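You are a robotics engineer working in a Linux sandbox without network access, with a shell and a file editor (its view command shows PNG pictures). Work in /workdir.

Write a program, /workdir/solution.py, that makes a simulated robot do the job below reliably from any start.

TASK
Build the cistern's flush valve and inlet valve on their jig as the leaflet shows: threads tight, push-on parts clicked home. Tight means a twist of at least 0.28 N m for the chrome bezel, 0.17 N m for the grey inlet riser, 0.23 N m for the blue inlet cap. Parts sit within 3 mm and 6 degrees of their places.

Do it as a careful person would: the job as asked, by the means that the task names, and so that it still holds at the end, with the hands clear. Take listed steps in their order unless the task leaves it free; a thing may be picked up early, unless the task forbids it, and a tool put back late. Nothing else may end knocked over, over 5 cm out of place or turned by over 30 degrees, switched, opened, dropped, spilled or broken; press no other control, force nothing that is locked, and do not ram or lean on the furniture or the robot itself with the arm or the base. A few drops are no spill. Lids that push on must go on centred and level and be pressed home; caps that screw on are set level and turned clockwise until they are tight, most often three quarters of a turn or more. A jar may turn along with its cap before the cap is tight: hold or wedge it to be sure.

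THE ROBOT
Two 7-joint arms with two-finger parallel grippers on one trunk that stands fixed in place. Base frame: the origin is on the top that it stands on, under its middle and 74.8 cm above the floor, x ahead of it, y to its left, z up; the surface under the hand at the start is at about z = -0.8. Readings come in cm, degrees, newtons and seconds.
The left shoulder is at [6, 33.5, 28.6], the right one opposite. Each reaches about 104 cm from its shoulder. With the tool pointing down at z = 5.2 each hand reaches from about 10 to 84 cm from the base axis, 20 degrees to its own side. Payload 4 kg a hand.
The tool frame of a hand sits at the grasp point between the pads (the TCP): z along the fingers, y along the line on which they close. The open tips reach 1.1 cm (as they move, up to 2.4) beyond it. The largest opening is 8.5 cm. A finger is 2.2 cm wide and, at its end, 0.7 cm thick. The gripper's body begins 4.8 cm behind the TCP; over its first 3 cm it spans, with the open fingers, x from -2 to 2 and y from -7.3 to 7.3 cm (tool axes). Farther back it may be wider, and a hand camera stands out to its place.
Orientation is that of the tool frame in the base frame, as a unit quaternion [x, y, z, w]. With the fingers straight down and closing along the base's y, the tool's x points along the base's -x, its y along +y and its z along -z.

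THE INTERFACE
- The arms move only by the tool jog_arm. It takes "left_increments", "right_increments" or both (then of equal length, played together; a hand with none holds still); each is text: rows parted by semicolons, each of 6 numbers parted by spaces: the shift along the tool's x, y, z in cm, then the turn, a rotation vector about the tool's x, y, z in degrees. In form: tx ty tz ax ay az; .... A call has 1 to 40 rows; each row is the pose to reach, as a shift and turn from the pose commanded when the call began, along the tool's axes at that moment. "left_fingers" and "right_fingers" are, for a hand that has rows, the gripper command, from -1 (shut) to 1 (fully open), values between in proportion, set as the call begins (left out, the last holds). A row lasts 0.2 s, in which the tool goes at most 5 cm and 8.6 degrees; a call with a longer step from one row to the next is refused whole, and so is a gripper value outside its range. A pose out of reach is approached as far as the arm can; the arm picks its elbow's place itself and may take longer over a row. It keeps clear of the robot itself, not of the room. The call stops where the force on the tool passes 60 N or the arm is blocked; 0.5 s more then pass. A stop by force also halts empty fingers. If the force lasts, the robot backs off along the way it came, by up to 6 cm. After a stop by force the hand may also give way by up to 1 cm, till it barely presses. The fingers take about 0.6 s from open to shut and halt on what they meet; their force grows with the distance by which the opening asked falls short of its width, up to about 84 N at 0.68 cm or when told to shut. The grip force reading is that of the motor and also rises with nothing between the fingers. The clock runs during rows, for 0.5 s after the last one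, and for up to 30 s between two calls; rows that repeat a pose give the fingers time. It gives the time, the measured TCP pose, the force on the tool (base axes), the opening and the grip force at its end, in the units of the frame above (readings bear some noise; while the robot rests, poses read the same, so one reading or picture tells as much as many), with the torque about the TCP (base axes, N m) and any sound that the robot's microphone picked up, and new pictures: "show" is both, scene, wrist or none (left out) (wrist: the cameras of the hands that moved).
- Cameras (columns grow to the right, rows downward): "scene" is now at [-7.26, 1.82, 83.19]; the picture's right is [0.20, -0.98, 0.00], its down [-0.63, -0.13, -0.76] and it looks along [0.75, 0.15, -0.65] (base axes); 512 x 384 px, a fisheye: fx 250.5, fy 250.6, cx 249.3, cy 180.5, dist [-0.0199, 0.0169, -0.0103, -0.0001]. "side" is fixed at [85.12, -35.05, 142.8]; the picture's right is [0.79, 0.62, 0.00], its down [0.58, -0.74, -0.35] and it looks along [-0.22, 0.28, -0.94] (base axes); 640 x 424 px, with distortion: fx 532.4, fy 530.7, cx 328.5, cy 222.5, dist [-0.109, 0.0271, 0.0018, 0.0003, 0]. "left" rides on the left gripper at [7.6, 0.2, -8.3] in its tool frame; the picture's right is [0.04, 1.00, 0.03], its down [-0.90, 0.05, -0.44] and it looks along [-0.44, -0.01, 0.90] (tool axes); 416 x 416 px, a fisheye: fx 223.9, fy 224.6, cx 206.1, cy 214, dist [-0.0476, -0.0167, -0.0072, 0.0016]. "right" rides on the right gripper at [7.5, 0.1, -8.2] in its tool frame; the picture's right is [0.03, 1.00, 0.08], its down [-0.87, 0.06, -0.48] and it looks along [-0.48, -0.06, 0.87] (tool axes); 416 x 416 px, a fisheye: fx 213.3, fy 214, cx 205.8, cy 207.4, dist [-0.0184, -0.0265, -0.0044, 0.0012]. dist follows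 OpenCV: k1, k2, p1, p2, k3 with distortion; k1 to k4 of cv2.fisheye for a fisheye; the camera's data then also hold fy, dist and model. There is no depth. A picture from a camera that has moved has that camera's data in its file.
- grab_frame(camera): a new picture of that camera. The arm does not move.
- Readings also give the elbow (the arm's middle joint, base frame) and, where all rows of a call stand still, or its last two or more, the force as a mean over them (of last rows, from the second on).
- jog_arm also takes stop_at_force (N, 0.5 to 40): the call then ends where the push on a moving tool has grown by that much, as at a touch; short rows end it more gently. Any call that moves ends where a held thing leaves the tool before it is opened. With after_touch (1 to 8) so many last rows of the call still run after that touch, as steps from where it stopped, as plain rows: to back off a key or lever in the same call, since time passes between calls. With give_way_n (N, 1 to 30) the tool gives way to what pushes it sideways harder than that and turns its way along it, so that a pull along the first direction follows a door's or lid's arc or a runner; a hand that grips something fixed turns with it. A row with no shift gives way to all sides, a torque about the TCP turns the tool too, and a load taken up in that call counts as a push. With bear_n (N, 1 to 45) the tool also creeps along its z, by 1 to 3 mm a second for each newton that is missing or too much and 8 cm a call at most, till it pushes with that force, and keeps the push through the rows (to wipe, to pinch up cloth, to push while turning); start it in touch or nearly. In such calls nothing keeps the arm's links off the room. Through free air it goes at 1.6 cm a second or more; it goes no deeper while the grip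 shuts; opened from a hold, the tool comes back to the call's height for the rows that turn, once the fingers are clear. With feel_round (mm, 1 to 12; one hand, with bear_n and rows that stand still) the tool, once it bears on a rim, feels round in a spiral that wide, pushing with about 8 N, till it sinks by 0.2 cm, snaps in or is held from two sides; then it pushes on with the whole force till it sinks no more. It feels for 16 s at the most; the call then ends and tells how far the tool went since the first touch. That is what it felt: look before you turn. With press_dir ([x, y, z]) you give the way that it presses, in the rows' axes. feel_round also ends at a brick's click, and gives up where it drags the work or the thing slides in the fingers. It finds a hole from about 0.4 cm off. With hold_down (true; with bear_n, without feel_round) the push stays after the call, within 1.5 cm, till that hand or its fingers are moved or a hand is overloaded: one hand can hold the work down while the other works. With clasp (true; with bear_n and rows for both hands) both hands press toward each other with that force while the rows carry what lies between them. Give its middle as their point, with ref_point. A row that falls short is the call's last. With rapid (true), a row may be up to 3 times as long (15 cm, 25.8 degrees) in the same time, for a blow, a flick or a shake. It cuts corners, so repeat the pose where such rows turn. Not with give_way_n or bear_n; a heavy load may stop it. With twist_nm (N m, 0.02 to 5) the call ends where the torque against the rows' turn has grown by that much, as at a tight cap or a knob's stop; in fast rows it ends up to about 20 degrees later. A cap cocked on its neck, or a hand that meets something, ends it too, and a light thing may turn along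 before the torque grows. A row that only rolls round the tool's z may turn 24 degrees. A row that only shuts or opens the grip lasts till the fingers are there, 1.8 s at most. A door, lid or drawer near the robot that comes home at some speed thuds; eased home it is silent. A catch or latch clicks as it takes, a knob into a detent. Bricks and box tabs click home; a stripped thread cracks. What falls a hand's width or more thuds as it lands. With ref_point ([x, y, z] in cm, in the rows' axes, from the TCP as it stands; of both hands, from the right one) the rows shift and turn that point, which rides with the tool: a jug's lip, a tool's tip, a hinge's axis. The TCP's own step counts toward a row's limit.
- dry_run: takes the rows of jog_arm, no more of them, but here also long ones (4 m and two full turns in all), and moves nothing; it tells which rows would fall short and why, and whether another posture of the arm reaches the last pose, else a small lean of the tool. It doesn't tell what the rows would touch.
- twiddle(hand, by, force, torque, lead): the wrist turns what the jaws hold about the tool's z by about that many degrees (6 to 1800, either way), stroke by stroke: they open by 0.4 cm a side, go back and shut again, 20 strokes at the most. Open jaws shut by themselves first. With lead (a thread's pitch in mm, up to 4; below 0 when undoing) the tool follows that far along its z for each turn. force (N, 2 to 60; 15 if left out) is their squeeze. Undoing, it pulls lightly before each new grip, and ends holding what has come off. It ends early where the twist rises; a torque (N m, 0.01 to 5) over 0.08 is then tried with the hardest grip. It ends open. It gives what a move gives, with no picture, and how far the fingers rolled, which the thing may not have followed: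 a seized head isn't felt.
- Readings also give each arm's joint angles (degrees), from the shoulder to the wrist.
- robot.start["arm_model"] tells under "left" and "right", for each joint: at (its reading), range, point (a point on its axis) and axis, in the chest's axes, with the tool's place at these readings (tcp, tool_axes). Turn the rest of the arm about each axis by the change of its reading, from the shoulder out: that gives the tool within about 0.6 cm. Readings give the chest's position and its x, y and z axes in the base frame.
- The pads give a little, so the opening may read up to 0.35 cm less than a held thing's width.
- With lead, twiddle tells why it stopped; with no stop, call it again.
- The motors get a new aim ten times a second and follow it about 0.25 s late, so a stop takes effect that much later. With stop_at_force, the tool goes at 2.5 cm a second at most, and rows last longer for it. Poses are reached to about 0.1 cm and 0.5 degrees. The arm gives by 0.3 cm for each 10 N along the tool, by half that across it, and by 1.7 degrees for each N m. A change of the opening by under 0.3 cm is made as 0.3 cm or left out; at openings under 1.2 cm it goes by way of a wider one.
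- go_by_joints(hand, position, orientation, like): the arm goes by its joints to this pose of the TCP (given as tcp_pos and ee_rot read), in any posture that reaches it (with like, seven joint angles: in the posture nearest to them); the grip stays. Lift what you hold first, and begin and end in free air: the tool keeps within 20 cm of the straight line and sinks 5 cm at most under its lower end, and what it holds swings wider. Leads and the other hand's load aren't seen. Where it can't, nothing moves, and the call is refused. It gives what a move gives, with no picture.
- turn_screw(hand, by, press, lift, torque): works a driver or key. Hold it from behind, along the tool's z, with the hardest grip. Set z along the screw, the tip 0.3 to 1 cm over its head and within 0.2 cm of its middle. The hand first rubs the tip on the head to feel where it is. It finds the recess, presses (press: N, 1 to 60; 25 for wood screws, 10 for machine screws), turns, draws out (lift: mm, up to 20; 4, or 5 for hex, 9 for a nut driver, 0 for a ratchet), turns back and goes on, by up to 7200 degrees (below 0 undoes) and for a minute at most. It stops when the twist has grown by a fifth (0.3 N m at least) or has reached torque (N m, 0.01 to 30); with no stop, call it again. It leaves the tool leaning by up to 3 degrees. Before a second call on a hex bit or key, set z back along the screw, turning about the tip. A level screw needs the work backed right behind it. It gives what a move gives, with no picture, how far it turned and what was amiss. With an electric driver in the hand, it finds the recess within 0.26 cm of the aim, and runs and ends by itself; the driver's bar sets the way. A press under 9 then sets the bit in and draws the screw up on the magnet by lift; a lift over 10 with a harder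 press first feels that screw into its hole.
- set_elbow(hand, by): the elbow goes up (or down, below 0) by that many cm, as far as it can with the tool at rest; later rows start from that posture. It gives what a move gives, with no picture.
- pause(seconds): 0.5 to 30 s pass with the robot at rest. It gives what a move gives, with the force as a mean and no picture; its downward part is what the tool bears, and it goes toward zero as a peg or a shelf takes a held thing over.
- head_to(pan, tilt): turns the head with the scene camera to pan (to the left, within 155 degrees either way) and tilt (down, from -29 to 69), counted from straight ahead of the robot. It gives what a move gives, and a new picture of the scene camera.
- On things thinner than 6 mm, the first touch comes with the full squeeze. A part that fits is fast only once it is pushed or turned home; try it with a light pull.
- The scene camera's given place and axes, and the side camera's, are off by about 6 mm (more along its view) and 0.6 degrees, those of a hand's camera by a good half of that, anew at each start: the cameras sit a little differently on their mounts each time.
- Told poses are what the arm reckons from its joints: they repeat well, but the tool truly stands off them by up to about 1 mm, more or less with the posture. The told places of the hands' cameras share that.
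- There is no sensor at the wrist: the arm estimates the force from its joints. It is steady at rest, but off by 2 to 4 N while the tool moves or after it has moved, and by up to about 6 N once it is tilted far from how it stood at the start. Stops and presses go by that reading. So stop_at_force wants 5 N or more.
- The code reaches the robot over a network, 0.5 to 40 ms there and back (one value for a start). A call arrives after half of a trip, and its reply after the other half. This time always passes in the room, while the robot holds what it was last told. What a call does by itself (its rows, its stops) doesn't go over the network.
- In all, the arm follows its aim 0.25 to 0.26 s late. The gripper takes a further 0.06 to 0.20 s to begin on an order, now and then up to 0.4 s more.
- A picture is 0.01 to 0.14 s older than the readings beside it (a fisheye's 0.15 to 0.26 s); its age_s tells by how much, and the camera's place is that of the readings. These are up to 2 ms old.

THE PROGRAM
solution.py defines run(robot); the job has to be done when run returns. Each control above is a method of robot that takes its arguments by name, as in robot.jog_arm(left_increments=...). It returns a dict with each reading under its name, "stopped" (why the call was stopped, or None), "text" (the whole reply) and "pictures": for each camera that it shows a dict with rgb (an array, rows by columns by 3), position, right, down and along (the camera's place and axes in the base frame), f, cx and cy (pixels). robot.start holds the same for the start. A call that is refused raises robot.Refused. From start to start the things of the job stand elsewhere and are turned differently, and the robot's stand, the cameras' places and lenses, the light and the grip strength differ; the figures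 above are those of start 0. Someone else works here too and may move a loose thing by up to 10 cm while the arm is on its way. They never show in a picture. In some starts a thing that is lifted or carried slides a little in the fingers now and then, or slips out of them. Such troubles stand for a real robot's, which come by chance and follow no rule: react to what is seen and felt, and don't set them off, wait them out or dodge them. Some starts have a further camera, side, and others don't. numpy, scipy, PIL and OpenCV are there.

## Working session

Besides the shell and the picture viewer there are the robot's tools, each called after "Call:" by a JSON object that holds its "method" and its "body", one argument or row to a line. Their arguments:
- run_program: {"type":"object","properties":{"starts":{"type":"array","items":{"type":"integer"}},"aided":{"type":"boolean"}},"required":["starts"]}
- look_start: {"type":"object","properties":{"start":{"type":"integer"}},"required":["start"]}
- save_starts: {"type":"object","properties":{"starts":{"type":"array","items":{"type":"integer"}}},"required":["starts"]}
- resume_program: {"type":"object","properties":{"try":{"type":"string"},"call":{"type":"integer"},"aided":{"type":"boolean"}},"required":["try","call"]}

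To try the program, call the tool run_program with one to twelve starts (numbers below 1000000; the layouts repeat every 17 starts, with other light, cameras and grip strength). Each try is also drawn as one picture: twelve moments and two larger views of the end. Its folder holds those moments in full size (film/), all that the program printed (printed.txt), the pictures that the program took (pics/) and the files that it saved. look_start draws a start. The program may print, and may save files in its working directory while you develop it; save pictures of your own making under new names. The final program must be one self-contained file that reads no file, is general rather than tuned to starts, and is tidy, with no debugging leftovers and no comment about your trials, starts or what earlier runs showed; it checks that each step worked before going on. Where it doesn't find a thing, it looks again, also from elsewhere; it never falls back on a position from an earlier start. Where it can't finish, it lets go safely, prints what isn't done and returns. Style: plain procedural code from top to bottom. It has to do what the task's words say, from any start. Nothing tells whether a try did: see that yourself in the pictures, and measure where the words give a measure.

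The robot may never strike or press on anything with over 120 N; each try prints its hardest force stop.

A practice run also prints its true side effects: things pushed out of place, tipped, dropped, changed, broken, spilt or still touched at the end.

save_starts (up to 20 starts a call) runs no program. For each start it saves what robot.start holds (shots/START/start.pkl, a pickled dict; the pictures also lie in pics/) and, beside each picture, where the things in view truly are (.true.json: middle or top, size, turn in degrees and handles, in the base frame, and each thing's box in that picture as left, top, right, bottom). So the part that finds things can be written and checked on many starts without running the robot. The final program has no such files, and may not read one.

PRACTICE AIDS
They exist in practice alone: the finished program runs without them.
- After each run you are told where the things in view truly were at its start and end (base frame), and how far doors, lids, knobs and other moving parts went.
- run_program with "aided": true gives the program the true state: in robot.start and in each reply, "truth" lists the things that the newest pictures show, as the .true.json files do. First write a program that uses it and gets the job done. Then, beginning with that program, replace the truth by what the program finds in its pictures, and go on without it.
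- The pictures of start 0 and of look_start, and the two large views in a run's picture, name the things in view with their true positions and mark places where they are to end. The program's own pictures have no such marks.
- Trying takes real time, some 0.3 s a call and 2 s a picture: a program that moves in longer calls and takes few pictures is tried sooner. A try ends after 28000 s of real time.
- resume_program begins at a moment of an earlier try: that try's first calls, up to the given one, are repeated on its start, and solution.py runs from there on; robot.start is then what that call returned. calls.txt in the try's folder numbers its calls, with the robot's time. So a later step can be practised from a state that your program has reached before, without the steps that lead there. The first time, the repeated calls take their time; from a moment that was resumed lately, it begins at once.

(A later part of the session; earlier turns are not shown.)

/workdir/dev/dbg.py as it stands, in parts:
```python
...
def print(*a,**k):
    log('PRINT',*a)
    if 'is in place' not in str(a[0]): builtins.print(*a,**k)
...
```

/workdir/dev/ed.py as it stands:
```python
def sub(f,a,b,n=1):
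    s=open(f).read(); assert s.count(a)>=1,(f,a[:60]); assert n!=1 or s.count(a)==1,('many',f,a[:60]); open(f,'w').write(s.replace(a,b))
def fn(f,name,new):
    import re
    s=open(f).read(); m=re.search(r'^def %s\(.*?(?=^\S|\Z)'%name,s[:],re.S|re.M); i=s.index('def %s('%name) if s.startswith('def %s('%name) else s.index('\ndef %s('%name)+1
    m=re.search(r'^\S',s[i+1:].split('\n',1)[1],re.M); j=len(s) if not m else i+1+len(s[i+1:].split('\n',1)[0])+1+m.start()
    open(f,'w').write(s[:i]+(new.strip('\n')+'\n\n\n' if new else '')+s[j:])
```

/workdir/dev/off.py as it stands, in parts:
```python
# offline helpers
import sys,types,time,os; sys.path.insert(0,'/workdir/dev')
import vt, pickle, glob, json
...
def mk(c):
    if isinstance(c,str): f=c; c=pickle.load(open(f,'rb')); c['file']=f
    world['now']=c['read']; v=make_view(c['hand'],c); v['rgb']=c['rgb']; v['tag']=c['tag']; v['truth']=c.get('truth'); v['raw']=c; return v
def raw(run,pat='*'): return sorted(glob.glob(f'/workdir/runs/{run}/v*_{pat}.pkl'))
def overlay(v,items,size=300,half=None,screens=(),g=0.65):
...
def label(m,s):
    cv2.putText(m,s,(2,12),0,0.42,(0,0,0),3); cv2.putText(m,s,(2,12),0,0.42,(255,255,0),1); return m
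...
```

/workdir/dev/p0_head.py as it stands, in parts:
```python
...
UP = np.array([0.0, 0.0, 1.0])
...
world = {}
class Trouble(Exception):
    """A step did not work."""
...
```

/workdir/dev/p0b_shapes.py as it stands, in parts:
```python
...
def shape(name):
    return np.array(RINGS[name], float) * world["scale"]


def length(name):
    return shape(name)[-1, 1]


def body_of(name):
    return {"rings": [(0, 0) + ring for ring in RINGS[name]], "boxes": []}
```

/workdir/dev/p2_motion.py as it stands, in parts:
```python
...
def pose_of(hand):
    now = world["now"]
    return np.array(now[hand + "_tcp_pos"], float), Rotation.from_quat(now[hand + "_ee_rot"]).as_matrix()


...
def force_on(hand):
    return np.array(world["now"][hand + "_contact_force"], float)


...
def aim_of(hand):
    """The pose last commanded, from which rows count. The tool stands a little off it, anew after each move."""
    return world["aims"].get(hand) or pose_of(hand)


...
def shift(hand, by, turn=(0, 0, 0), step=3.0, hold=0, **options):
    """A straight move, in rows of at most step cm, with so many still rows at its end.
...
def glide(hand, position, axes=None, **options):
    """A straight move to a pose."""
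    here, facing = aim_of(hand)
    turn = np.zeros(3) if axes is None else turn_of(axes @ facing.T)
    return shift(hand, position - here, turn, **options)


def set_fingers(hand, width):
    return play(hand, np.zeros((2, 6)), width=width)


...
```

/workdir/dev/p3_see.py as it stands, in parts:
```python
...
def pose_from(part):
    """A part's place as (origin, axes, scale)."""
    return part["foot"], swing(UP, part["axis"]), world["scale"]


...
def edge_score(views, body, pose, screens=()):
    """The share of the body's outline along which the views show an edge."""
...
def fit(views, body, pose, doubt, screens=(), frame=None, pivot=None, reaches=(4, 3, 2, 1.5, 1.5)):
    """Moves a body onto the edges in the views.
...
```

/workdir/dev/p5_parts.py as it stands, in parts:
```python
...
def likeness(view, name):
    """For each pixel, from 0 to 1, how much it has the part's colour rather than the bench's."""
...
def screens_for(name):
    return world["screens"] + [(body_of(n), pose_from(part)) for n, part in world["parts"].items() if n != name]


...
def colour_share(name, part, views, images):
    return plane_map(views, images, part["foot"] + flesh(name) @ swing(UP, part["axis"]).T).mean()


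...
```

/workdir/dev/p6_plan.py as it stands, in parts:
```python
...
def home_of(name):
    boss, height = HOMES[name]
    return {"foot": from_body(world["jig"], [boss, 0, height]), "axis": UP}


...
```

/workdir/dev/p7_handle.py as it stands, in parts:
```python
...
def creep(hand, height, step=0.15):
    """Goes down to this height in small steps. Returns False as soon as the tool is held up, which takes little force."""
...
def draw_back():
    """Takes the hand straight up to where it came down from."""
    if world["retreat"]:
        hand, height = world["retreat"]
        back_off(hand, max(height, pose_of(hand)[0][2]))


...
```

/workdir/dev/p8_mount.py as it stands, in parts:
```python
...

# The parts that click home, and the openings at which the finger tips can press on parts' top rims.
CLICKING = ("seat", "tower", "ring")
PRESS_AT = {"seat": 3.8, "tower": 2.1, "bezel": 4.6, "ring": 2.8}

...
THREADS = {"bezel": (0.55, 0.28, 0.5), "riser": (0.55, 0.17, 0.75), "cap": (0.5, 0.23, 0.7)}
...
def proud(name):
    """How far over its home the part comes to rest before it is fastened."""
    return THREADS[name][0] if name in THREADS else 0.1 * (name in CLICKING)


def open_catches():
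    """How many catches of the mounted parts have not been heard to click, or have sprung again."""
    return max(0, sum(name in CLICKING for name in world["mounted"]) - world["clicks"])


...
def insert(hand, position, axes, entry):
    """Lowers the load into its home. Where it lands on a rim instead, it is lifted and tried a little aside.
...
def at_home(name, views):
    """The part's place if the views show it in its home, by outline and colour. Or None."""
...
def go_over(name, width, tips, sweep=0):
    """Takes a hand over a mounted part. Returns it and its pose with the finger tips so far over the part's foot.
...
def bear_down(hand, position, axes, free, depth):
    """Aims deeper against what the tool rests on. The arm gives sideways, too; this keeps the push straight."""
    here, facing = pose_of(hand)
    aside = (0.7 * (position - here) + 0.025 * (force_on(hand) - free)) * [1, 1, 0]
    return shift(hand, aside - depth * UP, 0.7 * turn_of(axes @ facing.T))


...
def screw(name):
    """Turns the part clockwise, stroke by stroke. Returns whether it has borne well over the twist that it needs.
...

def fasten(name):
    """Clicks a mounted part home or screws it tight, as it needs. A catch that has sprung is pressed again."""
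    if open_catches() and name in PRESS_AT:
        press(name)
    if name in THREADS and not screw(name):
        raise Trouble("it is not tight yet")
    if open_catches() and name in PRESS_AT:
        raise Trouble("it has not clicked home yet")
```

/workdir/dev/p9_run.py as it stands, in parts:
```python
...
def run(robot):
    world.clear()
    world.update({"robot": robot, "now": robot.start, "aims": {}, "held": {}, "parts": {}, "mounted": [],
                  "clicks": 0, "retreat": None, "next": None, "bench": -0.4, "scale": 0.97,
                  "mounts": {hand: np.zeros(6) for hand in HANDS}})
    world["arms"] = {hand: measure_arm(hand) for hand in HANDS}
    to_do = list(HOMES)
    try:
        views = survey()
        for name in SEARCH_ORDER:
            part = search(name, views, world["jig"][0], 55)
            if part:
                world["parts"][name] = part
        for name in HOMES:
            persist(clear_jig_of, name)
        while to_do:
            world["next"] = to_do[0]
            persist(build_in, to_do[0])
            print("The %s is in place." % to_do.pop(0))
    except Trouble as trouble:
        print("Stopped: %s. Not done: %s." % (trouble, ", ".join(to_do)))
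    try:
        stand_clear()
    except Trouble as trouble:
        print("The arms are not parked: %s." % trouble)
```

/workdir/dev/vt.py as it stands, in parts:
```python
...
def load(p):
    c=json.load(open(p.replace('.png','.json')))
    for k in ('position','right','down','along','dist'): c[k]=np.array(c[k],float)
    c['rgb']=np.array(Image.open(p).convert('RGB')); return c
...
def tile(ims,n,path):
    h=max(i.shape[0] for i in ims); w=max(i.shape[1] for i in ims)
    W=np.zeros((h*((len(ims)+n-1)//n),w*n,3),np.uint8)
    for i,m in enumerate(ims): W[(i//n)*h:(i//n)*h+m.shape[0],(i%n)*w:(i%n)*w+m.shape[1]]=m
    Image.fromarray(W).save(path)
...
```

```bash
cd /workdir/dev; export OMP_NUM_THREADS=1 OPENBLAS_NUM_THREADS=1; cat ed.py; cat > /tmp/ed1.py <<'EOF'
import sys; sys.path.insert(0,'/workdir/dev')
from ed import *
fn('p8_mount.py','press','''def push_until_click(hand, position, axes, free):
    for _ in range(26):
        if not open_catches() or (force_on(hand) - free)[2] > 50 or bear_down(hand, position, axes, free, 0.2)["stopped"]:
            break


def press(name):
    """Presses on the part's rim with the finger tips, harder and harder, until all catches have clicked."""
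    width = PRESS_AT[name] * world["scale"]
    hand, position, axes = go_over(name, width, length(name))
    glide(hand, position + 2.0 * UP, axes, width=width, hold=2)
    glide(hand, position + 0.6 * UP, axes)
    free = force_on(hand)
    if creep(hand, position[2] - 0.8):
        raise Trouble("the fingers do not meet it")
    push_until_click(hand, position, axes, free)
    glide(hand, position + 0.8 * UP, axes, step=0.5)
    draw_back()


def push_tower():
    """Pushes the tower home by its wall, for a push on the parts on top of it does not close its catch."""
    width = 2 * shape("tower")[0, 3]
    hand, position, axes = go_over("tower", width, 8.0 * world["scale"])
    glide(hand, position, axes, width=width + 1.0, step=1.5)
    free = force_on(hand)
    set_fingers(hand, width - 1.0)
    push_until_click(hand, *pose_of(hand), free)
    shift(hand, 0.9 * (pose_of(hand)[0] - aim_of(hand)[0]))
    set_fingers(hand, width + 1.0)
    draw_back()
''')
fn('p8_mount.py','fasten','''def fasten(name):
    """Clicks a mounted part home or screws it tight, as it needs. A catch that has sprung is closed again."""
    if open_catches() and name in PRESS_AT:
        press(name)
    if open_catches() and "tower" in world["mounted"]:
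        push_tower()
    if not open_catches() and name in THREADS and not screw(name):
        raise Trouble("it is not tight yet")
    if open_catches():
        raise Trouble("a catch has not clicked home yet")
''')
sub('p8_mount.py','''# The parts that click home, and the openings at which the finger tips can press on parts' top rims.
CLICKING = ("seat", "tower", "ring")
PRESS_AT = {"seat": 3.8, "tower": 2.1, "bezel": 4.6, "ring": 2.8}''','''# The parts that click home, with the openings at which the finger tips can press on their top rims.
CLICKING = {"seat": 3.8, "tower": 2.1, "ring": 2.8}''')
import re
s=open('/workdir/dev/p8_mount.py').read().replace('PRESS_AT','CLICKING'); open('/workdir/dev/p8_mount.py','w').write(s)
sub('p9_run.py','''"clicks": 0, "retreat": None, "next": None, "bench": -0.4, "scale": 0.97,
                  "mounts"''','''"clicks": 0, "retreat": None, "posture": np.zeros(7), "shunned": [], "next": None,
                  "bench": -0.4, "scale": 0.97, "mounts"''')
EOF
python3 /tmp/ed1.py; grep -n PRESS_AT p*.py; grep -n "at_home diaphragm\|TRUTH diaphragm\|PRINT" ../runs/030_start5/log.txt | tail -20; ls ../runs/030_start5/ | grep diaph; cat t_h2.py; cat off.py
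```

```text
def sub(f,a,b,n=1):
    s=open(f).read(); assert s.count(a)>=1,(f,a[:60]); assert n!=1 or s.count(a)==1,('many',f,a[:60]); open(f,'w').write(s.replace(a,b))
def fn(f,name,new):
    import re
    s=open(f).read(); m=re.search(r'^def %s\(.*?(?=^\S|\Z)'%name,s[:],re.S|re.M); i=s.index('def %s('%name) if s.startswith('def %s('%name) else s.index('\ndef %s('%name)+1
    m=re.search(r'^\S',s[i+1:].split('\n',1)[1],re.M); j=len(s) if not m else i+1+len(s[i+1:].split('\n',1)[0])+1+m.start()
    open(f,'w').write(s[:i]+(new.strip('\n')+'\n\n\n' if new else '')+s[j:])
891:PRINT The riser is in place.
966:PRINT The cup is in place.
1013:PRINT The filter is in place.
1021:  TRUTH diaphragm [4.5, -9.6, -0.1] tilt 0 yaw 178.0 [-0.5, 0.4] h0.08 err [-0.09  0.01 -0.07]
1027:  TRUTH diaphragm [4.5, -9.6, -0.1] tilt 0 yaw 178.0 [-0.5, 0.4] h0.08 err [-0.1   0.05 -0.06]
1033:  TRUTH diaphragm [20.1, 10.0, 1.9] tilt 0 yaw 158.0 [1.4, 2.3] h2.12 err [-0.11  0.06 -0.09]
1045:  TRUTH diaphragm [20.1, 9.9, -0.1] tilt 0 yaw 158.0 [-0.5, 0.4] h0.08 err [ 0.02 -0.09 -0.07]
1054:  TRUTH diaphragm [20.1, 9.9, -0.1] tilt 0 yaw 158.0 [-0.5, 0.4] h0.08 err [ 0.04 -0.15 -0.09]
1060:  TRUTH diaphragm [40.4, -11.9, 18.3] tilt 0 yaw 118.0 [17.8, 18.7] h18.92 err [-0.15 -0.09 -0.15]
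1112: at_home diaphragm NO
1113:  TRUTH diaphragm [40.4, -12.0, 15.8] tilt 8 yaw 116.0 [15.2, 16.4] h16.36 
1114:PRINT At the diaphragm: it does not sit as it should.
1126:PRINT At the diaphragm: there is no clear way for the right arm.
1137:PRINT At the diaphragm: there is no clear way for the right arm.
1148:PRINT At the diaphragm: there is no clear way for the right arm.
1159:PRINT At the diaphragm: there is no clear way for the right arm.
1170:PRINT At the diaphragm: there is no clear way for the right arm.
1181:PRINT At the diaphragm: there is no clear way for the right arm.
1192:PRINT At the diaphragm: there is no clear way for the right arm.
1193:PRINT Stopped: no way was found to deal with the diaphragm. Not done: diaphragm, cap.
v085_pick-diaphragm.pkl
v086_pick-diaphragm.pkl
v087_setdown-diaphragm.pkl
v088_pick-diaphragm.pkl
v089_pick-diaphragm.pkl
v090_putin-diaphragm.pkl
v091_putin-diaphragm.pkl
v092_closeups-diaphragm.pkl
v093_closeups-diaphragm.pkl
v094_closeups-diaphragm.pkl
v095_closeups-diaphragm.pkl
v096_closeups-diaphragm.pkl
v097_closeups-diaphragm.pkl
v098_closeups-diaphragm.pkl
v099_closeups-diaphragm.pkl
v100_closeups-diaphragm.pkl
v101_closeups-diaphragm.pkl
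v102_closeups-diaphragm.pkl
v103_closeups-diaphragm.pkl
v104_closeups-diaphragm.pkl
v105_closeups-diaphragm.pkl
exec(open('/workdir/dev/off.py').read())
run=sys.argv[1]; ims=[]
for name in sys.argv[2].split(','):
    f=raw(run,'putin-'+name)[0]; c=pickle.load(open(f,'rb')); world.update(c['world']); v=mk(c); hand=c['hand']
    sight_load(hand,v); P=pose_from(held_part(hand)); scr=[(body_of(name),P)]
    h=sight_home(name,v,scr); boss,height=HOMES[name]; st=stack_on(boss); top=max(r[3] for r in st['rings']); st['rings']=[r for r in st['rings'] if r[3]>top-4]
    Q=(h['foot']-height*world['scale']*UP,np.eye(3),world['scale'])
    px=[seen_edges(v,b,p,s,4.0)[1] for b,p,s in [(body_of(name),P,()),(st,Q,scr)]]; A=np.vstack([px[0],project(v,from_body(Q,[[0,0,top-1.5]]))]); u=(A.max(0)+A.min(0))/2; half=(A.max(0)-A.min(0)).max()/2+8
    size=300; k=size/2/half; M=np.array([[k,0,size/2-k*u[0]],[0,k,size/2-k*u[1]]])
    m=gam(cv2.warpAffine(v['rgb'],M,(size,size),flags=cv2.INTER_CUBIC),.7).copy()
    for p,col in zip(px,[(0,255,255),(255,0,255)]):
        for q in p@M[:,:2].T+M[:,2]: cv2.circle(m,(int(round(q[0])),int(round(q[1]))),1,col,-1)
    ims.append(label(m,name))
tile(ims,4,'/tmp/t.png')
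# offline helpers
import sys,types,time,os; sys.path.insert(0,'/workdir/dev')
import vt, pickle, glob, json
from vt import tile, gam, truth0
for _f in sorted(glob.glob('/workdir/dev/p[0-9]*.py')): exec(compile(open(_f).read(),_f,'exec'))
np.set_printoptions(precision=2,suppress=True,linewidth=170)
FULL={'gasket':'black base gasket','seat':'grey valve seat','seal':'red flush seal','tube':'white overflow tube','float':'blue float','tower':'white valve tower','bezel':'chrome bezel','ring':'teal ring button','button':'green centre button','riser':'grey inlet riser','cup':'black float cup','filter':'yellow inlet filter','diaphragm':'orange diaphragm','cap':'blue inlet cap'}
SC=np.array([1.005,0.966,1.03,1.026,1.03,1.012,1.035,0.986,0.987,0.984,0.965,1.035,0.973,0.979,1.017,1.021,0.992])/1.0355
def reset():
    world.clear()
    world['robot']=types.SimpleNamespace(start=pickle.load(open('/workdir/shots/1/start.pkl','rb')))
    world['arms']={h:measure_arm(h) for h in HANDS}
    world.update(now=world['robot'].start,shunned=[],aims={},held={},parts={},fixtures=[],bench=-0.4,scale=0.966,mounts={h:np.zeros(6) for h in HANDS})
reset()
def mk(c):
    if isinstance(c,str): f=c; c=pickle.load(open(f,'rb')); c['file']=f
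    world['now']=c['read']; v=make_view(c['hand'],c); v['rgb']=c['rgb']; v['tag']=c['tag']; v['truth']=c.get('truth'); v['raw']=c; return v
def raw(run,pat='*'): return sorted(glob.glob(f'/workdir/runs/{run}/v*_{pat}.pkl'))
def overlay(v,items,size=300,half=None,screens=(),g=0.65):
    px=[seen_edges(v,b,p,screens,2.0)[1] for b,p in items]; P=np.vstack(px)
    if not len(P): P=project(v,items[0][1][0][None]); P=np.clip(P,0,416)
    c=(P.max(0)+P.min(0))/2; half=half or (P.max(0)-P.min(0)).max()/2*1.15+6
    k=size/2/half; M=np.array([[k,0,size/2-k*c[0]],[0,k,size/2-k*c[1]]])
    m=gam(cv2.warpAffine(v['rgb'],M,(size,size),flags=cv2.INTER_CUBIC),g).copy()
    for q,col in zip(px,[(255,0,255),(0,255,0),(0,255,255),(255,255,0)]*9):
        for u in q@M[:,:2].T+M[:,2]: cv2.circle(m,(int(round(u[0])),int(round(u[1]))),1,col,-1)
    return m
def label(m,s):
    cv2.putText(m,s,(2,12),0,0.42,(0,0,0),3); cv2.putText(m,s,(2,12),0,0.42,(255,255,0),1); return m
def circle_stats(items,body,xy=False,screens=()):
    """items: (view, pose); prints per circle the best change of radius and height"""
    circles=sorted({(x,y,z,r) for x,y,lo,hi,i,o in body['rings'] for z in (lo,hi) for r in (i,o) if r>0})
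    rows={c:[] for c in circles}; sides={(x,y,lo,hi,o):[] for x,y,lo,hi,i,o in body['rings']}
    for v,pose in items:
        P,px,nr=seen_edges(v,body,pose,screens,2.0)
        if not len(P): continue
        miss,tr=nearest_edges(v,px,nr,2.5)
        pull=np.stack([((project(v,P+0.01*e)-px)*nr).sum(1)/0.01 for e in np.eye(3)],1)@pose[1]*pose[2]
        L=to_body(pose,P)
        for c in circles:
            d=L[:,:2]-c[:2]; k=(abs(np.hypot(*d.T)-c[3])<1e-4)&(abs(L[:,2]-c[2])<1e-4)
            rows[c].append(np.c_[(pull[k,:2]*unit(d[k])).sum(1),pull[k,2],pull[k,:2],miss[k],tr[k]])
        for c in sides:
            d=L[:,:2]-c[:2]; k=(abs(np.hypot(*d.T)-c[4])<1e-4)&(L[:,2]>c[2]+1e-3)&(L[:,2]<c[3]-1e-3)
            sides[c].append(miss[k]/(pull[k,:2]*unit(d[k])).sum(1))
    for c in circles:
        A=np.vstack(rows[c]); n=4 if xy else 2
        if len(A)<15: continue
        x=np.zeros(n)
        for w in (1.5,1,.7,.7,.7):
            W=A[:,5]/(1+((A[:,4]-A[:,:n]@x)/w)**2)**2; x=np.linalg.solve((A[:,:n].T*W)@A[:,:n]+np.eye(n)*30,(A[:,:n].T*W)@A[:,4])
        print('  z%.2f r%.2f:'%(c[2],c[3]),np.round(x,2),'t%.1f'%W.mean(),end=';')
    print('  sides',[(c[4],round(float(np.median(np.concatenate(s))),2)) for c,s in sides.items() if len(np.concatenate(s))])
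SURV={int(d.split('start')[1]):os.path.basename(d) for d in glob.glob('/workdir/runs/00[67]_start*')}
SURV=dict(sorted(SURV.items()))
def true_part(t,name):
    L=length(name); c=np.array(t['centre']); tilt=t.get('tilt',0) or 0
    ax=UP if tilt<5 else (-UP if tilt>170 else level(t['yaw']+90)*np.sin(np.radians(tilt))+UP*np.cos(np.radians(tilt)))
    return {'foot':c-ax*L/2,'axis':ax}
R10={i:'010_start%d'%i for i in (0,1,2,4,5,7,8,10,13,14,15,16)}
def load10(i):
    reset(); world.update(pickle.load(open(f'/workdir/dev/w{i}.pkl','rb')))
    V=[mk(f) for f in raw(R10[i])]; T=truth0(i)
    for v in V:
        for t in v['truth']: T[t['name']]=t
    return V,T
def true_bench(T):
    z=[]
    for n in ('seat','float','cup','bezel','ring','cap','diaphragm'):
        t=T[FULL[n]]; z+=[t['foot_top_z'][0],t['foot_top_z'][1]-length(n),t['centre'][2]-length(n)/2]
    return np.mean(z)
```

```bash
cd /workdir/dev; cat p3_see.py p5_parts.py
```

```text
# ---------------------------------------------------------------- pictures

def project(view, points):
    """Pixels of base-frame points in a hand camera's fisheye picture."""
    local = (points - view["eye"]) @ view["axes"]
    out = np.hypot(local[..., 0], local[..., 1]) + 1e-9
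    angle = np.arctan2(out, local[..., 2])
    k, square = view["dist"], angle * angle
    bent = angle * (1 + square * (k[0] + square * (k[1] + square * (k[2] + square * k[3]))))
    bent = np.where(angle > 1.25, 10.0, bent)
    return local[..., :2] * (bent / out)[..., None] * view["focal"] + view["centre"]


def sample(image, pixels):
    """Interpolated values at pixels of any array shape; zero outside the image."""
    flat = pixels.reshape(-1, 2).astype(np.float32)
    grid = np.zeros((len(flat) // 256 + 1, 256, 2), np.float32)
    grid.reshape(-1, 2)[:len(flat)] = flat
    values = cv2.remap(image, grid, None, cv2.INTER_LINEAR)
    return values.reshape((-1,) + image.shape[2:])[:len(flat)].reshape(pixels.shape[:-1] + image.shape[2:])


def blur(image, sigma):
    return cv2.GaussianBlur(image, (0, 0), sigma)


def mount(view, error):
    """Sets a view's true place from the told one and the error of the camera's mount."""
    view["eye"] = view["told_eye"] + view["told_axes"] @ error[:3]
    view["axes"] = view["told_axes"] @ turned(error[3:6])


def mask_gripper(view):
    """Marks the pixels that show the room, not the own gripper or the lens's dark border."""
    rows, columns = np.indices(view["log"].shape[:2])
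    free = (np.hypot(columns - view["centre"][0], rows - view["centre"][1]) < 1.04 * view["focal"][0]).astype(np.uint8)
    half, tip = view["width"] / 2, tip_reach(view["width"])
    pad = [(x, y, z) for x in (-1.15, 1.15) for y in (half, half + 1.1) for z in (tip, tip - 4)]
    joint = [(x, y, z) for x in (-2, 2) for y in (half - 0.1, half + 3.4) for z in (tip - 3.9, tip - 6)]
    knuckle = [(x, y, -8.0) for x in (-2, 2) for y in (0.3, 4.0, 7.6)]
    palm = [(x, y, z) for x in (-3, 0, 3) for y in (0, 2, 4) for z in (-5.5, -9)]
    for corners, side in itertools.product((pad, joint + knuckle, palm), (-1, 1)):
        corners = np.array(corners) * [1, side, 1]
        between = (corners[:, None] + (corners - corners[:, None]) * np.linspace(0, 1, 9)[:, None, None, None])
        pixels = project(view, between.reshape(-1, 3) @ view["tool"].T + view["tcp"])
        pixels = pixels[np.abs(pixels - view["centre"]).max(axis=1) < 600]
        if len(pixels) > 2:
            cv2.fillConvexPoly(free, cv2.convexHull(np.round(pixels).astype(np.int32)), 0)
    view["free"] = cv2.erode(free, np.ones((3, 3), np.uint8), borderValue=0).astype(np.float32)


def make_view(hand, picture):
    """A picture with its camera, in log colours, and the direction of the edge at each pixel."""
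    log = np.log(picture["rgb"].astype(np.float32) + 12.0)
    smooth = blur(log, 0.7)
    dx, dy = cv2.Sobel(smooth, cv2.CV_32F, 1, 0) / 8, cv2.Sobel(smooth, cv2.CV_32F, 0, 1) / 8
    xx, yy, xy = (dx * dx).mean(axis=2), (dy * dy).mean(axis=2), (dx * dy).mean(axis=2)
    floor = 0.02 ** 2 + (1.2 * np.exp(-smooth.mean(axis=2))) ** 2
    tcp, tool = pose_of(hand)
    view = {"hand": hand, "tcp": tcp, "tool": tool, "width": opening(hand), "log": log,
            "tone": blur(picture["rgb"].astype(np.float32), 0.6),
            "edge": np.dstack([xx - yy, 2 * xy]) / (xx + yy + floor)[..., None],
            "told_eye": np.array(picture["position"], float),
            "told_axes": np.column_stack([picture["right"], picture["down"], picture["along"]]),
            "focal": np.array([picture["f"], picture["fy"]]),
            "centre": np.array([picture["cx"], picture["cy"]]), "dist": picture["dist"]}
    mount(view, world["mounts"][hand])
    mask_gripper(view)
    return view


def look(hand):
    """A picture from this hand's camera, once the arm has come to rest."""
    wait()
    return make_view(hand, world["robot"].grab_frame(camera=hand)["pictures"][hand])


# ---------------------------------------------------------------- fitting shapes to edges

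def hidden(body, points, eye):
    """Which points the body hides from the eye; all in the body's frame."""
    ray = eye - points
    ray = np.where(np.abs(ray) < 1e-9, 1e-9, ray)
    result = np.zeros(len(points), bool)
    skin = 0.025

    def span(axis, low, high):
        a, b = (low - points[:, axis]) / ray[:, axis], (high - points[:, axis]) / ray[:, axis]
        return np.minimum(a, b), np.maximum(a, b)

    for x, y, low, high, inner, outer in body["rings"]:
        enter, leave = span(2, low + skin, high - skin)
        flat = points[:, :2] - (x, y)
        a, b, c = (ray[:, :2] ** 2).sum(axis=1), (flat * ray[:, :2]).sum(axis=1), (flat ** 2).sum(axis=1)
        root = np.sqrt(np.maximum(b * b - a * (c - (outer - skin) ** 2), 0))
        enter = np.maximum(np.maximum(enter, (-b - root) / a), 0)
        leave = np.minimum(np.minimum(leave, (-b + root) / a), 1)
        farthest = np.maximum(c + enter * (2 * b + enter * a), c + leave * (2 * b + leave * a))
        result |= (enter < leave) & (farthest > (inner + skin) ** 2)
    for x, y, low, high, half_x, half_y in body["boxes"]:
        spans = np.array([span(0, x - half_x + skin, x + half_x - skin), span(1, y - half_y + skin, y + half_y - skin),
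                          span(2, low + skin, high - skin)])
        result |= np.maximum(spans[:, 0].max(axis=0), 0) < np.minimum(spans[:, 1].min(axis=0), 1)
    return result


def outline(body, eye, spacing):
    """Points on the edges and contours that the eye sees of a body, and their directions."""
    points, tangents = [], []

    def line(start, end):
        count = int(np.ceil(np.linalg.norm(np.subtract(end, start)) / spacing))
        points.append(np.linspace(start, end, 2 * count + 1)[1::2])
        tangents.append(np.tile(unit(np.subtract(end, start)), (count, 1)))

    # The thinnest rings stand for bevels, which have no outer edge where they meet the next ring.
    circles = [(x, y, z, r) for x, y, low, high, inner, outer in body["rings"] for z in (low, high)
               for r in (inner, outer) if r > 0 and (high - low > 0.25 or (z, r) != (low or high, outer))]
    for x, y, z, r in circles:
        if circles.count((x, y, z, r)) == 1:
            t = np.linspace(0, 2 * np.pi, max(8, int(2 * np.pi * r / spacing)), endpoint=False)
            points.append(np.c_[x + r * np.cos(t), y + r * np.sin(t), np.full(len(t), z)])
            tangents.append(np.c_[-np.sin(t), np.cos(t), np.zeros(len(t))])
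    for x, y, low, high, _, outer in body["rings"]:
        away = eye[:2] - (x, y)
        if np.linalg.norm(away) > 1.3 * outer:
            for side in (-1, 1):
                touch = (x, y, 0) + outer * level(bearing(away) + side * np.degrees(np.arccos(outer / np.linalg.norm(away))))
                line(touch + low * UP, touch + high * UP)
    for x, y, low, high, half_x, half_y in body["boxes"]:
        corners = [(x + a * half_x, y + b * half_y) for a, b in ((-1, -1), (1, -1), (1, 1), (-1, 1))]
        for i in range(4):
            line(corners[i - 1] + (high,), corners[i] + (high,))
            if high - low > 0.5:
                line(corners[i - 1] + (low,), corners[i] + (low,))
                line(corners[i] + (low,), corners[i] + (high,))
    points, tangents = np.vstack(points), np.vstack(tangents)
    seen = ~hidden(body, points, eye)
    return points[seen], tangents[seen]


def pose_from(part):
    """A part's place as (origin, axes, scale)."""
    return part["foot"], swing(UP, part["axis"]), world["scale"]


def to_body(pose, points):
    return (points - pose[0]) @ pose[1] / pose[2]


def from_body(pose, points):
    return pose[0] + pose[2] * np.asarray(points, float) @ pose[1].T


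def in_sight(view, points, screens):
    """Which points neither the gripper nor any of the screens, pairs of body and pose, hides."""
    seen = sample(view["free"], project(view, points)) > 0.99
    for body, pose in screens:
        seen &= ~hidden(body, to_body(pose, points), to_body(pose, view["eye"]))
    return seen


def seen_edges(view, body, pose, screens=(), pixels_apart=3.0):
    """The body's edge points in sight, their pixels, and their normals in the picture."""
    eye = to_body(pose, view["eye"])
    points, tangents = outline(body, eye, pixels_apart * np.linalg.norm(eye) / view["focal"][0])
    points, tangents = from_body(pose, points), tangents @ pose[1].T
    seen = in_sight(view, points, screens)
    points, tangents = points[seen], tangents[seen]
    pixels = project(view, points)
    along = unit(project(view, points + 0.01 * tangents) - pixels)
    return points, pixels, along[:, ::-1] * [-1, 1]


def edge_match(view, pixels, normals):
    """From -1 to 1 for each pixel: how clearly an edge with this normal passes there."""
    doubled = np.c_[normals[:, 0] ** 2 - normals[:, 1] ** 2, 2 * normals[:, 0] * normals[:, 1]]
    return (sample(view["edge"], pixels) * doubled).sum(axis=-1)


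def nearest_edges(view, pixels, normals, reach):
    """How far along each normal the likeliest edge lies, and how far it can be trusted."""
    offsets = np.arange(-reach - 1.0, reach + 1.01, 0.5)
    spots = pixels[:, None] + offsets[:, None] * normals[:, None]
    along = (normals[:, ::-1] * [-1, 1])[:, None]
    profile = np.mean([sample(view["tone"], spots + s * along) for s in (-1, 0, 1)], axis=0)
    slope = np.linalg.norm(profile[:, 2:] - profile[:, :-2], axis=2)
    offsets = offsets[1:-1]
    peak = np.zeros_like(slope, bool)
    peak[:, 1:-1] = (slope[:, 1:-1] >= slope[:, :-2]) & (slope[:, 1:-1] > slope[:, 2:])
    peak &= sample(view["free"], spots[:, 1:-1]) > 0.99
    clear = slope / (slope + 6.0 + 0.06 * profile[:, 1:-1].mean(axis=2))
    best = np.clip(np.argmax(peak * clear * np.exp(-0.5 * (offsets / reach) ** 2), axis=1), 1, len(offsets) - 2)
    row = np.arange(len(pixels))
    before, at, after = slope[row, best - 1], slope[row, best], slope[row, best + 1]
    fine = 0.25 * (before - after) / np.minimum(before - 2 * at + after, -1e-6)
    return offsets[best] + np.clip(fine, -0.25, 0.25), peak[row, best] * clear[row, best] ** 2


def edge_score(views, body, pose, screens=()):
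    """The share of the body's outline along which the views show an edge."""
    matches = []
    for view in views:
        _, pixels, normals = seen_edges(view, body, pose, screens)
        miss, trust = nearest_edges(view, pixels, normals, 2.0)
        matches.append(np.maximum(edge_match(view, pixels, normals), 0) * (trust > 0) * np.exp(-(miss / 1.6) ** 4))
    matches = np.concatenate(matches)
    return matches.sum() / (len(matches) + 5)


def fit(views, body, pose, doubt, screens=(), frame=None, pivot=None, reaches=(4, 3, 2, 1.5, 1.5)):
    """Moves a body onto the edges in the views.

    doubt holds seven standard deviations of the first guess: the shift and the turn about
    the pivot, both along the frame's axes, and the share by which its size may be off.
    """
    frame = np.eye(3) if frame is None else frame
    pivot = pose[0] if pivot is None else pivot
    doubt = np.array(doubt, float)
    change, now = np.zeros(7), pose
    for reach in reaches:
        slopes, misses, trusts = [], [], []
        for view in views:
            points, pixels, normals = seen_edges(view, body, now, screens)
            miss, trust = nearest_edges(view, pixels, normals, reach)
            pull = np.stack([((project(view, points + 0.01 * e) - pixels) * normals).sum(axis=1) / 0.01
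                             for e in np.eye(3)], axis=1)
            arm = points - pivot - frame @ change[:3]
            slopes.append(np.c_[pull @ frame, np.radians(np.cross(arm, pull) @ frame), (pull * arm).sum(axis=1)])
            misses.append(miss)
            trusts.append(trust)
        slopes, misses, trusts = np.vstack(slopes), np.concatenate(misses), np.concatenate(trusts)
        misses, slopes = misses + slopes @ change, slopes * doubt
        guess = change / np.maximum(doubt, 1e-12)
        for width in (0.6 * reach, 0.4 * reach, 0.3 * reach):
            weight = trusts / (1 + ((misses - slopes @ guess) / width) ** 2) ** 2 / (0.5 * reach) ** 2
            guess = np.linalg.solve((slopes.T * weight) @ slopes + np.eye(7), (slopes.T * weight) @ misses)
        change = guess * doubt
        turn, size = turned(frame @ change[3:6]), 1 + change[6]
        now = (pivot + frame @ change[:3] + size * turn @ (pose[0] - pivot), turn @ pose[1], pose[2] * size)
    return now


# ---------------------------------------------------------------- finding the parts

# Ranges of log brightness, red over green and green over blue, in light that shows the bench as WOOD.
WOOD = np.array([5.07, 0.16, 0.35])
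TINTS = {
    "gasket": [(0, 4.1), (-0.05, 0.3), (-0.05, 0.7)],
    "seat": [(4.4, 5.1), (-0.05, 0.1), (-0.05, 0.12)],
    "seal": [(4.1, 4.9), (0.7, 2), (-0.2, 0.8)],
    "tube": [(4.8, 6), (0, 0.13), (0, 0.26)],
    "float": [(3.6, 5), (-1, -0.2), (-1, -0.2)],
    "tower": [(4.8, 6), (0, 0.13), (0, 0.26)],
    "bezel": [(4.4, 6), (-0.05, 0.13), (-0.05, 0.26)],
    "ring": [(4.1, 5.4), (-2, -0.25), (-0.1, 0.3)],
    "button": [(4, 5.3), (-1, -0.2), (0.3, 2)],
    "riser": [(4.3, 5), (0, 0.12), (0, 0.18)],
    "cup": [(0, 4.3), (-0.05, 0.2), (-0.05, 0.35)],
    "filter": [(4.6, 5.3), (0.03, 0.25), (0.6, 2)],
    "diaphragm": [(4, 5), (0.42, 0.75), (0.35, 1.4)],
    "cap": [(3.8, 5), (-1, -0.2), (-1, -0.25)],
}

# How far the axis is from upright when a part lies on its side; the thin rings never do.
LYING = {"seat": 69, "tube": 95, "float": 90, "tower": 90, "bezel": 80, "ring": 90, "button": 90, "riser": 92,
         "cup": 90, "filter": 78, "diaphragm": 90, "cap": 90}
STEMMED = ("tube", "button", "riser", "filter")

# A cap on its head shows all the edges of an upright one; the bezel's reflections fake edges.
UPSIDE_DOWN_ODDS = {"cap": 1.05, "bezel": 0.75}

# The most distinct parts are sought first, so that later ones are not mistaken for them.
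SEARCH_ORDER = ("seal", "ring", "float", "cap", "button", "cup", "seat", "tube", "tower", "riser", "diaphragm",
                "filter", "gasket", "bezel")


def score_of(part):
    return part["score"]


def either_way_up(name):
    return len(RINGS[name]) == 1


def flesh(name):
    """Points spread through the part's thick sections, in its own frame and at its true size."""
    rings, k = shape(name)[shape(name)[:, 3] > 0.8], np.arange(36)
    low, high, inner, outer = rings[k % len(rings)].T
    radius = 0.35 * inner + 0.65 * outer
    return np.c_[radius * np.cos(2.4 * k), radius * np.sin(2.4 * k), low + (high - low) * (0.1 + 0.8 * (k * 0.29 % 1))]


def waist(name):
    """The height of the middle of the part's bulk."""
    low, high, _, outer = shape(name).T
    return np.average((low + high) / 2, weights=(high - low) * outer ** 2)


def middle_of(name, part):
    return part["foot"] + waist(name) * part["axis"]


def likeness(view, name):
    """For each pixel, from 0 to 1, how much it has the part's colour rather than the bench's."""
    wood = tint(world["wood"][view["hand"]])
    colour = tint(blur(view["log"], 0.6))
    unlike_wood = 1 - np.exp(-(((colour - wood) / np.float32([0.7, 0.12, 0.15])) ** 2).sum(axis=2))
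    colour -= np.float32((wood - WOOD) * [1, 0.4, 0.5])
    low, high = np.float32(TINTS[name]).T
    excess = (colour - np.clip(colour, low, high)) / np.float32([0.2, 0.08, 0.1])
    return unlike_wood * np.exp(-(excess ** 2).sum(axis=2))


def stands_over(body, pose, spots):
    return np.all(np.abs(to_body(pose, spots))[..., :2] < body["boxes"][0][4:], axis=-1)


def resting(name, spots, axis):
    """The foot of a part that rests with its middle over these spots: on the bench, the jig's plate or a rack."""
    rings = shape(name)
    lowest = (rings[:, :2] * axis[2] - rings[:, 3:] * np.hypot(axis[0], axis[1])).min()
    on_rack = RACK["boxes"][0][3] * world["scale"]
    if axis[2] > 0.99 and name in STEMMED:
        on_rack -= rings[0, 1]
    ground = JIG["boxes"][0][3] * world["scale"] * stands_over(JIG, world["jig"], spots)
    ground = ground + on_rack * sum(stands_over(RACK, rack, spots) for rack in world["racks"])
    feet = spots - waist(name) * axis
    feet[..., 2] = world["bench"] + ground - lowest
    return feet


def on_open_bench(spots):
    """Which spots are on the bench and under neither the leaflet nor the robot."""
    jig, sheet = world["jig"], world["screens"][1][1]
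    from_sheet = (spots - sheet[0]) @ about("z", bearing(sheet[1][:, 0])) / sheet[2]
    free = np.all(np.abs((spots - jig[0]) @ jig[1])[..., :2] < (63, 40), axis=-1)
    free &= (np.abs(from_sheet[..., 0]) > 21) | (from_sheet[..., 1] < 0)
    for hand in HANDS:
        free &= np.abs(spots - world["arms"][hand]["shoulder"])[..., :2].max(axis=-1) > 6
    return free & (np.hypot(spots[..., 0], spots[..., 1]) > 6)


def screens_for(name):
    return world["screens"] + [(body_of(n), pose_from(part)) for n, part in world["parts"].items() if n != name]


def best_views(views, point, screens, count):
    clear = [view for view in views if in_sight(view, point[None], screens)[0]]
    return sorted(clear, key=lambda view: np.linalg.norm(view["eye"] - point))[:count]


def rim_map(views, grid, cell, radius):
    """For each point of a level grid, how clearly the views show a circle of this radius round it."""
    total, count = 0.0, 0.5
    for view in views:
        pixels = project(view, grid)
        flat = blur(sample(view["log"], pixels), 0.7)
        dx, dy = cv2.Sobel(flat, cv2.CV_32F, 1, 0) / 8, cv2.Sobel(flat, cv2.CV_32F, 0, 1) / 8
        xx, yy, xy = (np.einsum("ijk,ijk->ij", a, b) for a, b in ((dx, dx), (dy, dy), (dx, dy)))
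        seen = sample(view["free"], pixels)
        total, count = total + seen / (xx + yy + 0.035 ** 2) * np.array([xx - yy, 2 * xy]), count + seen
    x, y, _ = np.moveaxis(plane_grid((0, 0), cell * (radius // cell + 3), cell, 0), 2, 0)
    ring = np.exp(-((np.hypot(x, y) - radius) / cell) ** 2)
    ring /= ring.sum() * (x * x + y * y + 1e-6)
    return sum(cv2.filter2D(field / count, -1, ring * way) for field, way in zip(total, (x * x - y * y, 2 * x * y)))


def standing_places(name, views, images, middle, half, axis):
    """Places with the axis straight up or down at which the part's widest rim shows."""
    rings = shape(name)
    radius, along = max((r, z * axis[2]) for low, high, _, r in rings for z in (low, high))
    if name in ("tube", "riser") and axis[2] > 0:
        radius, along = rings[-1, 3], length(name)
    feet = resting(name, plane_grid(middle, half, 0.25, 0), axis).astype(np.float32)
    rims = feet + np.float32(along * UP)
    colour = blur(plane_map(views, images, rims[::2, ::2]), 1.4 * radius)
    score = rim_map(views, rims, 0.25, radius) * np.minimum(0.05 + cv2.resize(colour, rims.shape[1::-1]), 0.25)
    return [{"foot": feet[peak].astype(float), "axis": axis} for peak in peaks(score * on_open_bench(feet), 4, 12)]


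def lying_places(name, views, images, middle, half, screens):
    """Places on its side, round the patches of its colour, at which the part's outline shows."""
    tilt, radius, found = np.radians(LYING[name]), shape(name)[:, 3].max(), []
    axes = [level(yaw) * np.sin(tilt) + UP * np.cos(tilt) for yaw in range(0, 180 if either_way_up(name) else 360, 12)]
    grid = middle_of(name, {"foot": resting(name, plane_grid(middle, half, 0.5, 0), axes[0]), "axis": axes[0]})
    colour = plane_map(views, images, grid)
    patches = (blur(colour, 1.2 * radius) - 0.8 * blur(colour, 4 * radius)) * on_open_bench(grid)
    for peak in peaks(patches, 8, 4):
        near = best_views(views, grid[peak], screens, 3)
        if not near or patches[peak] < 0.3 * patches.max():
            continue
        spots = plane_grid(grid[peak], 0.6 + length(name) / 5, 0.25, 0).reshape(-1, 3)
        for axis in axes:
            feet = resting(name, spots, axis)
            central = {"foot": feet[len(feet) // 2], "axis": axis}
            matches = []
            for view in near:
                points, _, normals = seen_edges(view, body_of(name), pose_from(central), screens, 5.0)
                matches.append(edge_match(view, project(view, points + (feet - central["foot"])[:, None]), normals))
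            scores = np.hstack(matches).sum(axis=1) / (np.hstack(matches).shape[1] + 5)
            best = np.argsort(-scores)[:30]
            scores = scores[best] * plane_map(views, images, feet[best, None] + flesh(name) @ swing(UP, axis).T).mean(axis=1)
            found.append({"foot": feet[best[np.argmax(scores)]], "axis": axis, "score": scores.max()})
    return sorted(found, key=score_of)[-10:]


def settle(name, part, views, screens, spread=0.4):
    """The resting part's place moved onto the edges in the views, with a score from 0 to 1."""
    middle = middle_of(name, part)
    lying = abs(part["axis"][2]) < 0.9
    reach = np.clip(spread * views[0]["focal"][0] / np.linalg.norm(views[0]["eye"] - middle), 2.5, 8)
    pose = fit(views, body_of(name), pose_from(part), (spread, spread, 0.03, 0, 0, 10 * lying, 0), screens,
               pivot=middle, reaches=(reach, 0.8 * reach, 0.5 * reach + 1, 2, 1.5))
    return {"foot": pose[0], "axis": pose[1][:, 2], "score": edge_score(views, body_of(name), pose, screens)}


def colour_share(name, part, views, images):
    return plane_map(views, images, part["foot"] + flesh(name) @ swing(UP, part["axis"]).T).mean()


def overlaps(name, part, screens):
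    """Whether much of the part would be inside something else."""
    points = part["foot"] + flesh(name) @ swing(UP, part["axis"]).T
    solids = [solid for body, pose in screens if body != RACK for solid in solids_of(body, pose)]
    return np.mean(gaps(np.c_[points, np.zeros(len(points))], solids).min(axis=0) < 0) > 0.12


def rate(name, place, views, images, screens):
    """A place settled on the views and scored by outline and colour."""
    near = best_views(views, middle_of(name, place), screens, 8 if name == "tower" else 4)
    if not near or overlaps(name, place, screens):
        return dict(place, score=0.0)
    part = settle(name, place, near, screens)
    share = colour_share(name, part, views, images)
    if name != "bezel":
        part["score"] *= min(0.15 + 3 * share, 0.7 + 0.4 * share)
    return part


def variants(name, part, views):
    """Places nearby for which this one may have been mistaken."""
    foot, axis = part["foot"], part["axis"]
    if abs(axis[2]) > 0.9:
        places = [{"foot": foot + 0.5 * level(way), "axis": axis} for way in (0, 90, 180, 270)]
        return places + [{"foot": foot + 0.7 * UP, "axis": axis}] * (name in STEMMED and len(views) > 2)
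    places = [{"foot": foot + by * axis * [1, 1, 0], "axis": axis} for by in (-1, -0.5, 0.5, 1)]
    return places + [{"foot": foot + (length(name) + by) * axis * [1, 1, 0], "axis": axis * [-1, -1, 1]}
                     for by in (-1, 0, 1)]


def polish(name, part, views, images, screens):
    for _ in range(3):
        best = max((rate(name, place, views, images, screens) for place in variants(name, part, views)), key=score_of)
        if best["score"] < part["score"] + 0.01:
            break
        part = best
    return part


def search(name, views, middle, half):
    """The part's likeliest place within half of middle: standing, lying or upside down. Or None."""
    images, screens, best = [likeness(view, name) for view in views], screens_for(name), {"score": 0.22}
    ways = [(UP, 1.0)] + [(None, 0.95)] * (name in LYING)
    ways += [(-UP, UPSIDE_DOWN_ODDS.get(name, 0.9))] * (not either_way_up(name))
    for axis, odds in ways:
        if best["score"] > 0.55 and odds < 1:
            continue
        if axis is None:
            places = lying_places(name, views, images, middle, half, screens)
        else:
            places = standing_places(name, views, images, middle, half, axis)
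        for part in sorted((rate(name, place, views, images, screens) for place in places), key=score_of)[:-3:-1]:
            if part["score"] > 0.5 * best["score"]:
                part = polish(name, part, views, images, screens)
                best = max(best, dict(part, score=odds * part["score"]), key=score_of)
    return best if "foot" in best else None
```

```bash
cd /workdir/dev; export OMP_NUM_THREADS=1 OPENBLAS_NUM_THREADS=1; cat > t_ah.py <<'EOF'
# t_ah.py name runs... : at_home on the views after release
exec(open('/workdir/dev/off.py').read())
name=sys.argv[1]; ims=[]
for run in sys.argv[2:]:
    for f in raw(run,'putin-'+name):
        c=pickle.load(open(f,'rb'))
        if c['world']['held']: continue
        world.update(c['world']); v=mk(c); views=[v]
        screens, body, home = screens_for(name), body_of(name), home_of(name)
        home["foot"] += proud(name) * UP
        pose = fit(views, body, pose_from(home), (0.15, 0.15, 0.1, 1.5, 1.5, 0, 0), screens)
        part = {"foot": pose[0], "axis": pose[1][:, 2]}
        share = colour_share(name, part, views, [likeness(view, name) for view in views])
        print(run,pose[0]-home['foot'],part['axis']*57,'share %.2f edge %.2f'%(share,edge_score(views, body, pose, screens)), bool(at_home(name,views)))
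        ims.append(label(overlay(v,[(body,pose)],size=240,half=40,screens=screens),run))
tile(ims,5,'/tmp/t.png')
EOF
python3 t_ah.py diaphragm $(cd ../runs; ls -d 02[6-9]_* 030_*)
```

```text
026_start3 [-0.12 -0.02  0.01] [-0.01  0.   57.  ] share 0.00 edge 0.27 False
030_start1 [-0.03 -0.04  0.01] [ 0.06 -0.07 57.  ] share 0.93 edge 0.52 True
030_start14 [ 0.   -0.05  0.02] [-0.14 -0.04 57.  ] share 0.91 edge 0.64 True
030_start4 [ 0.07 -0.04 -0.01] [ 0.15 -0.01 57.  ] share 0.88 edge 0.60 True
030_start5 [ 0.03 -0.13  0.02] [ 0.08 -0.08 57.  ] share 0.10 edge 0.55 False
```

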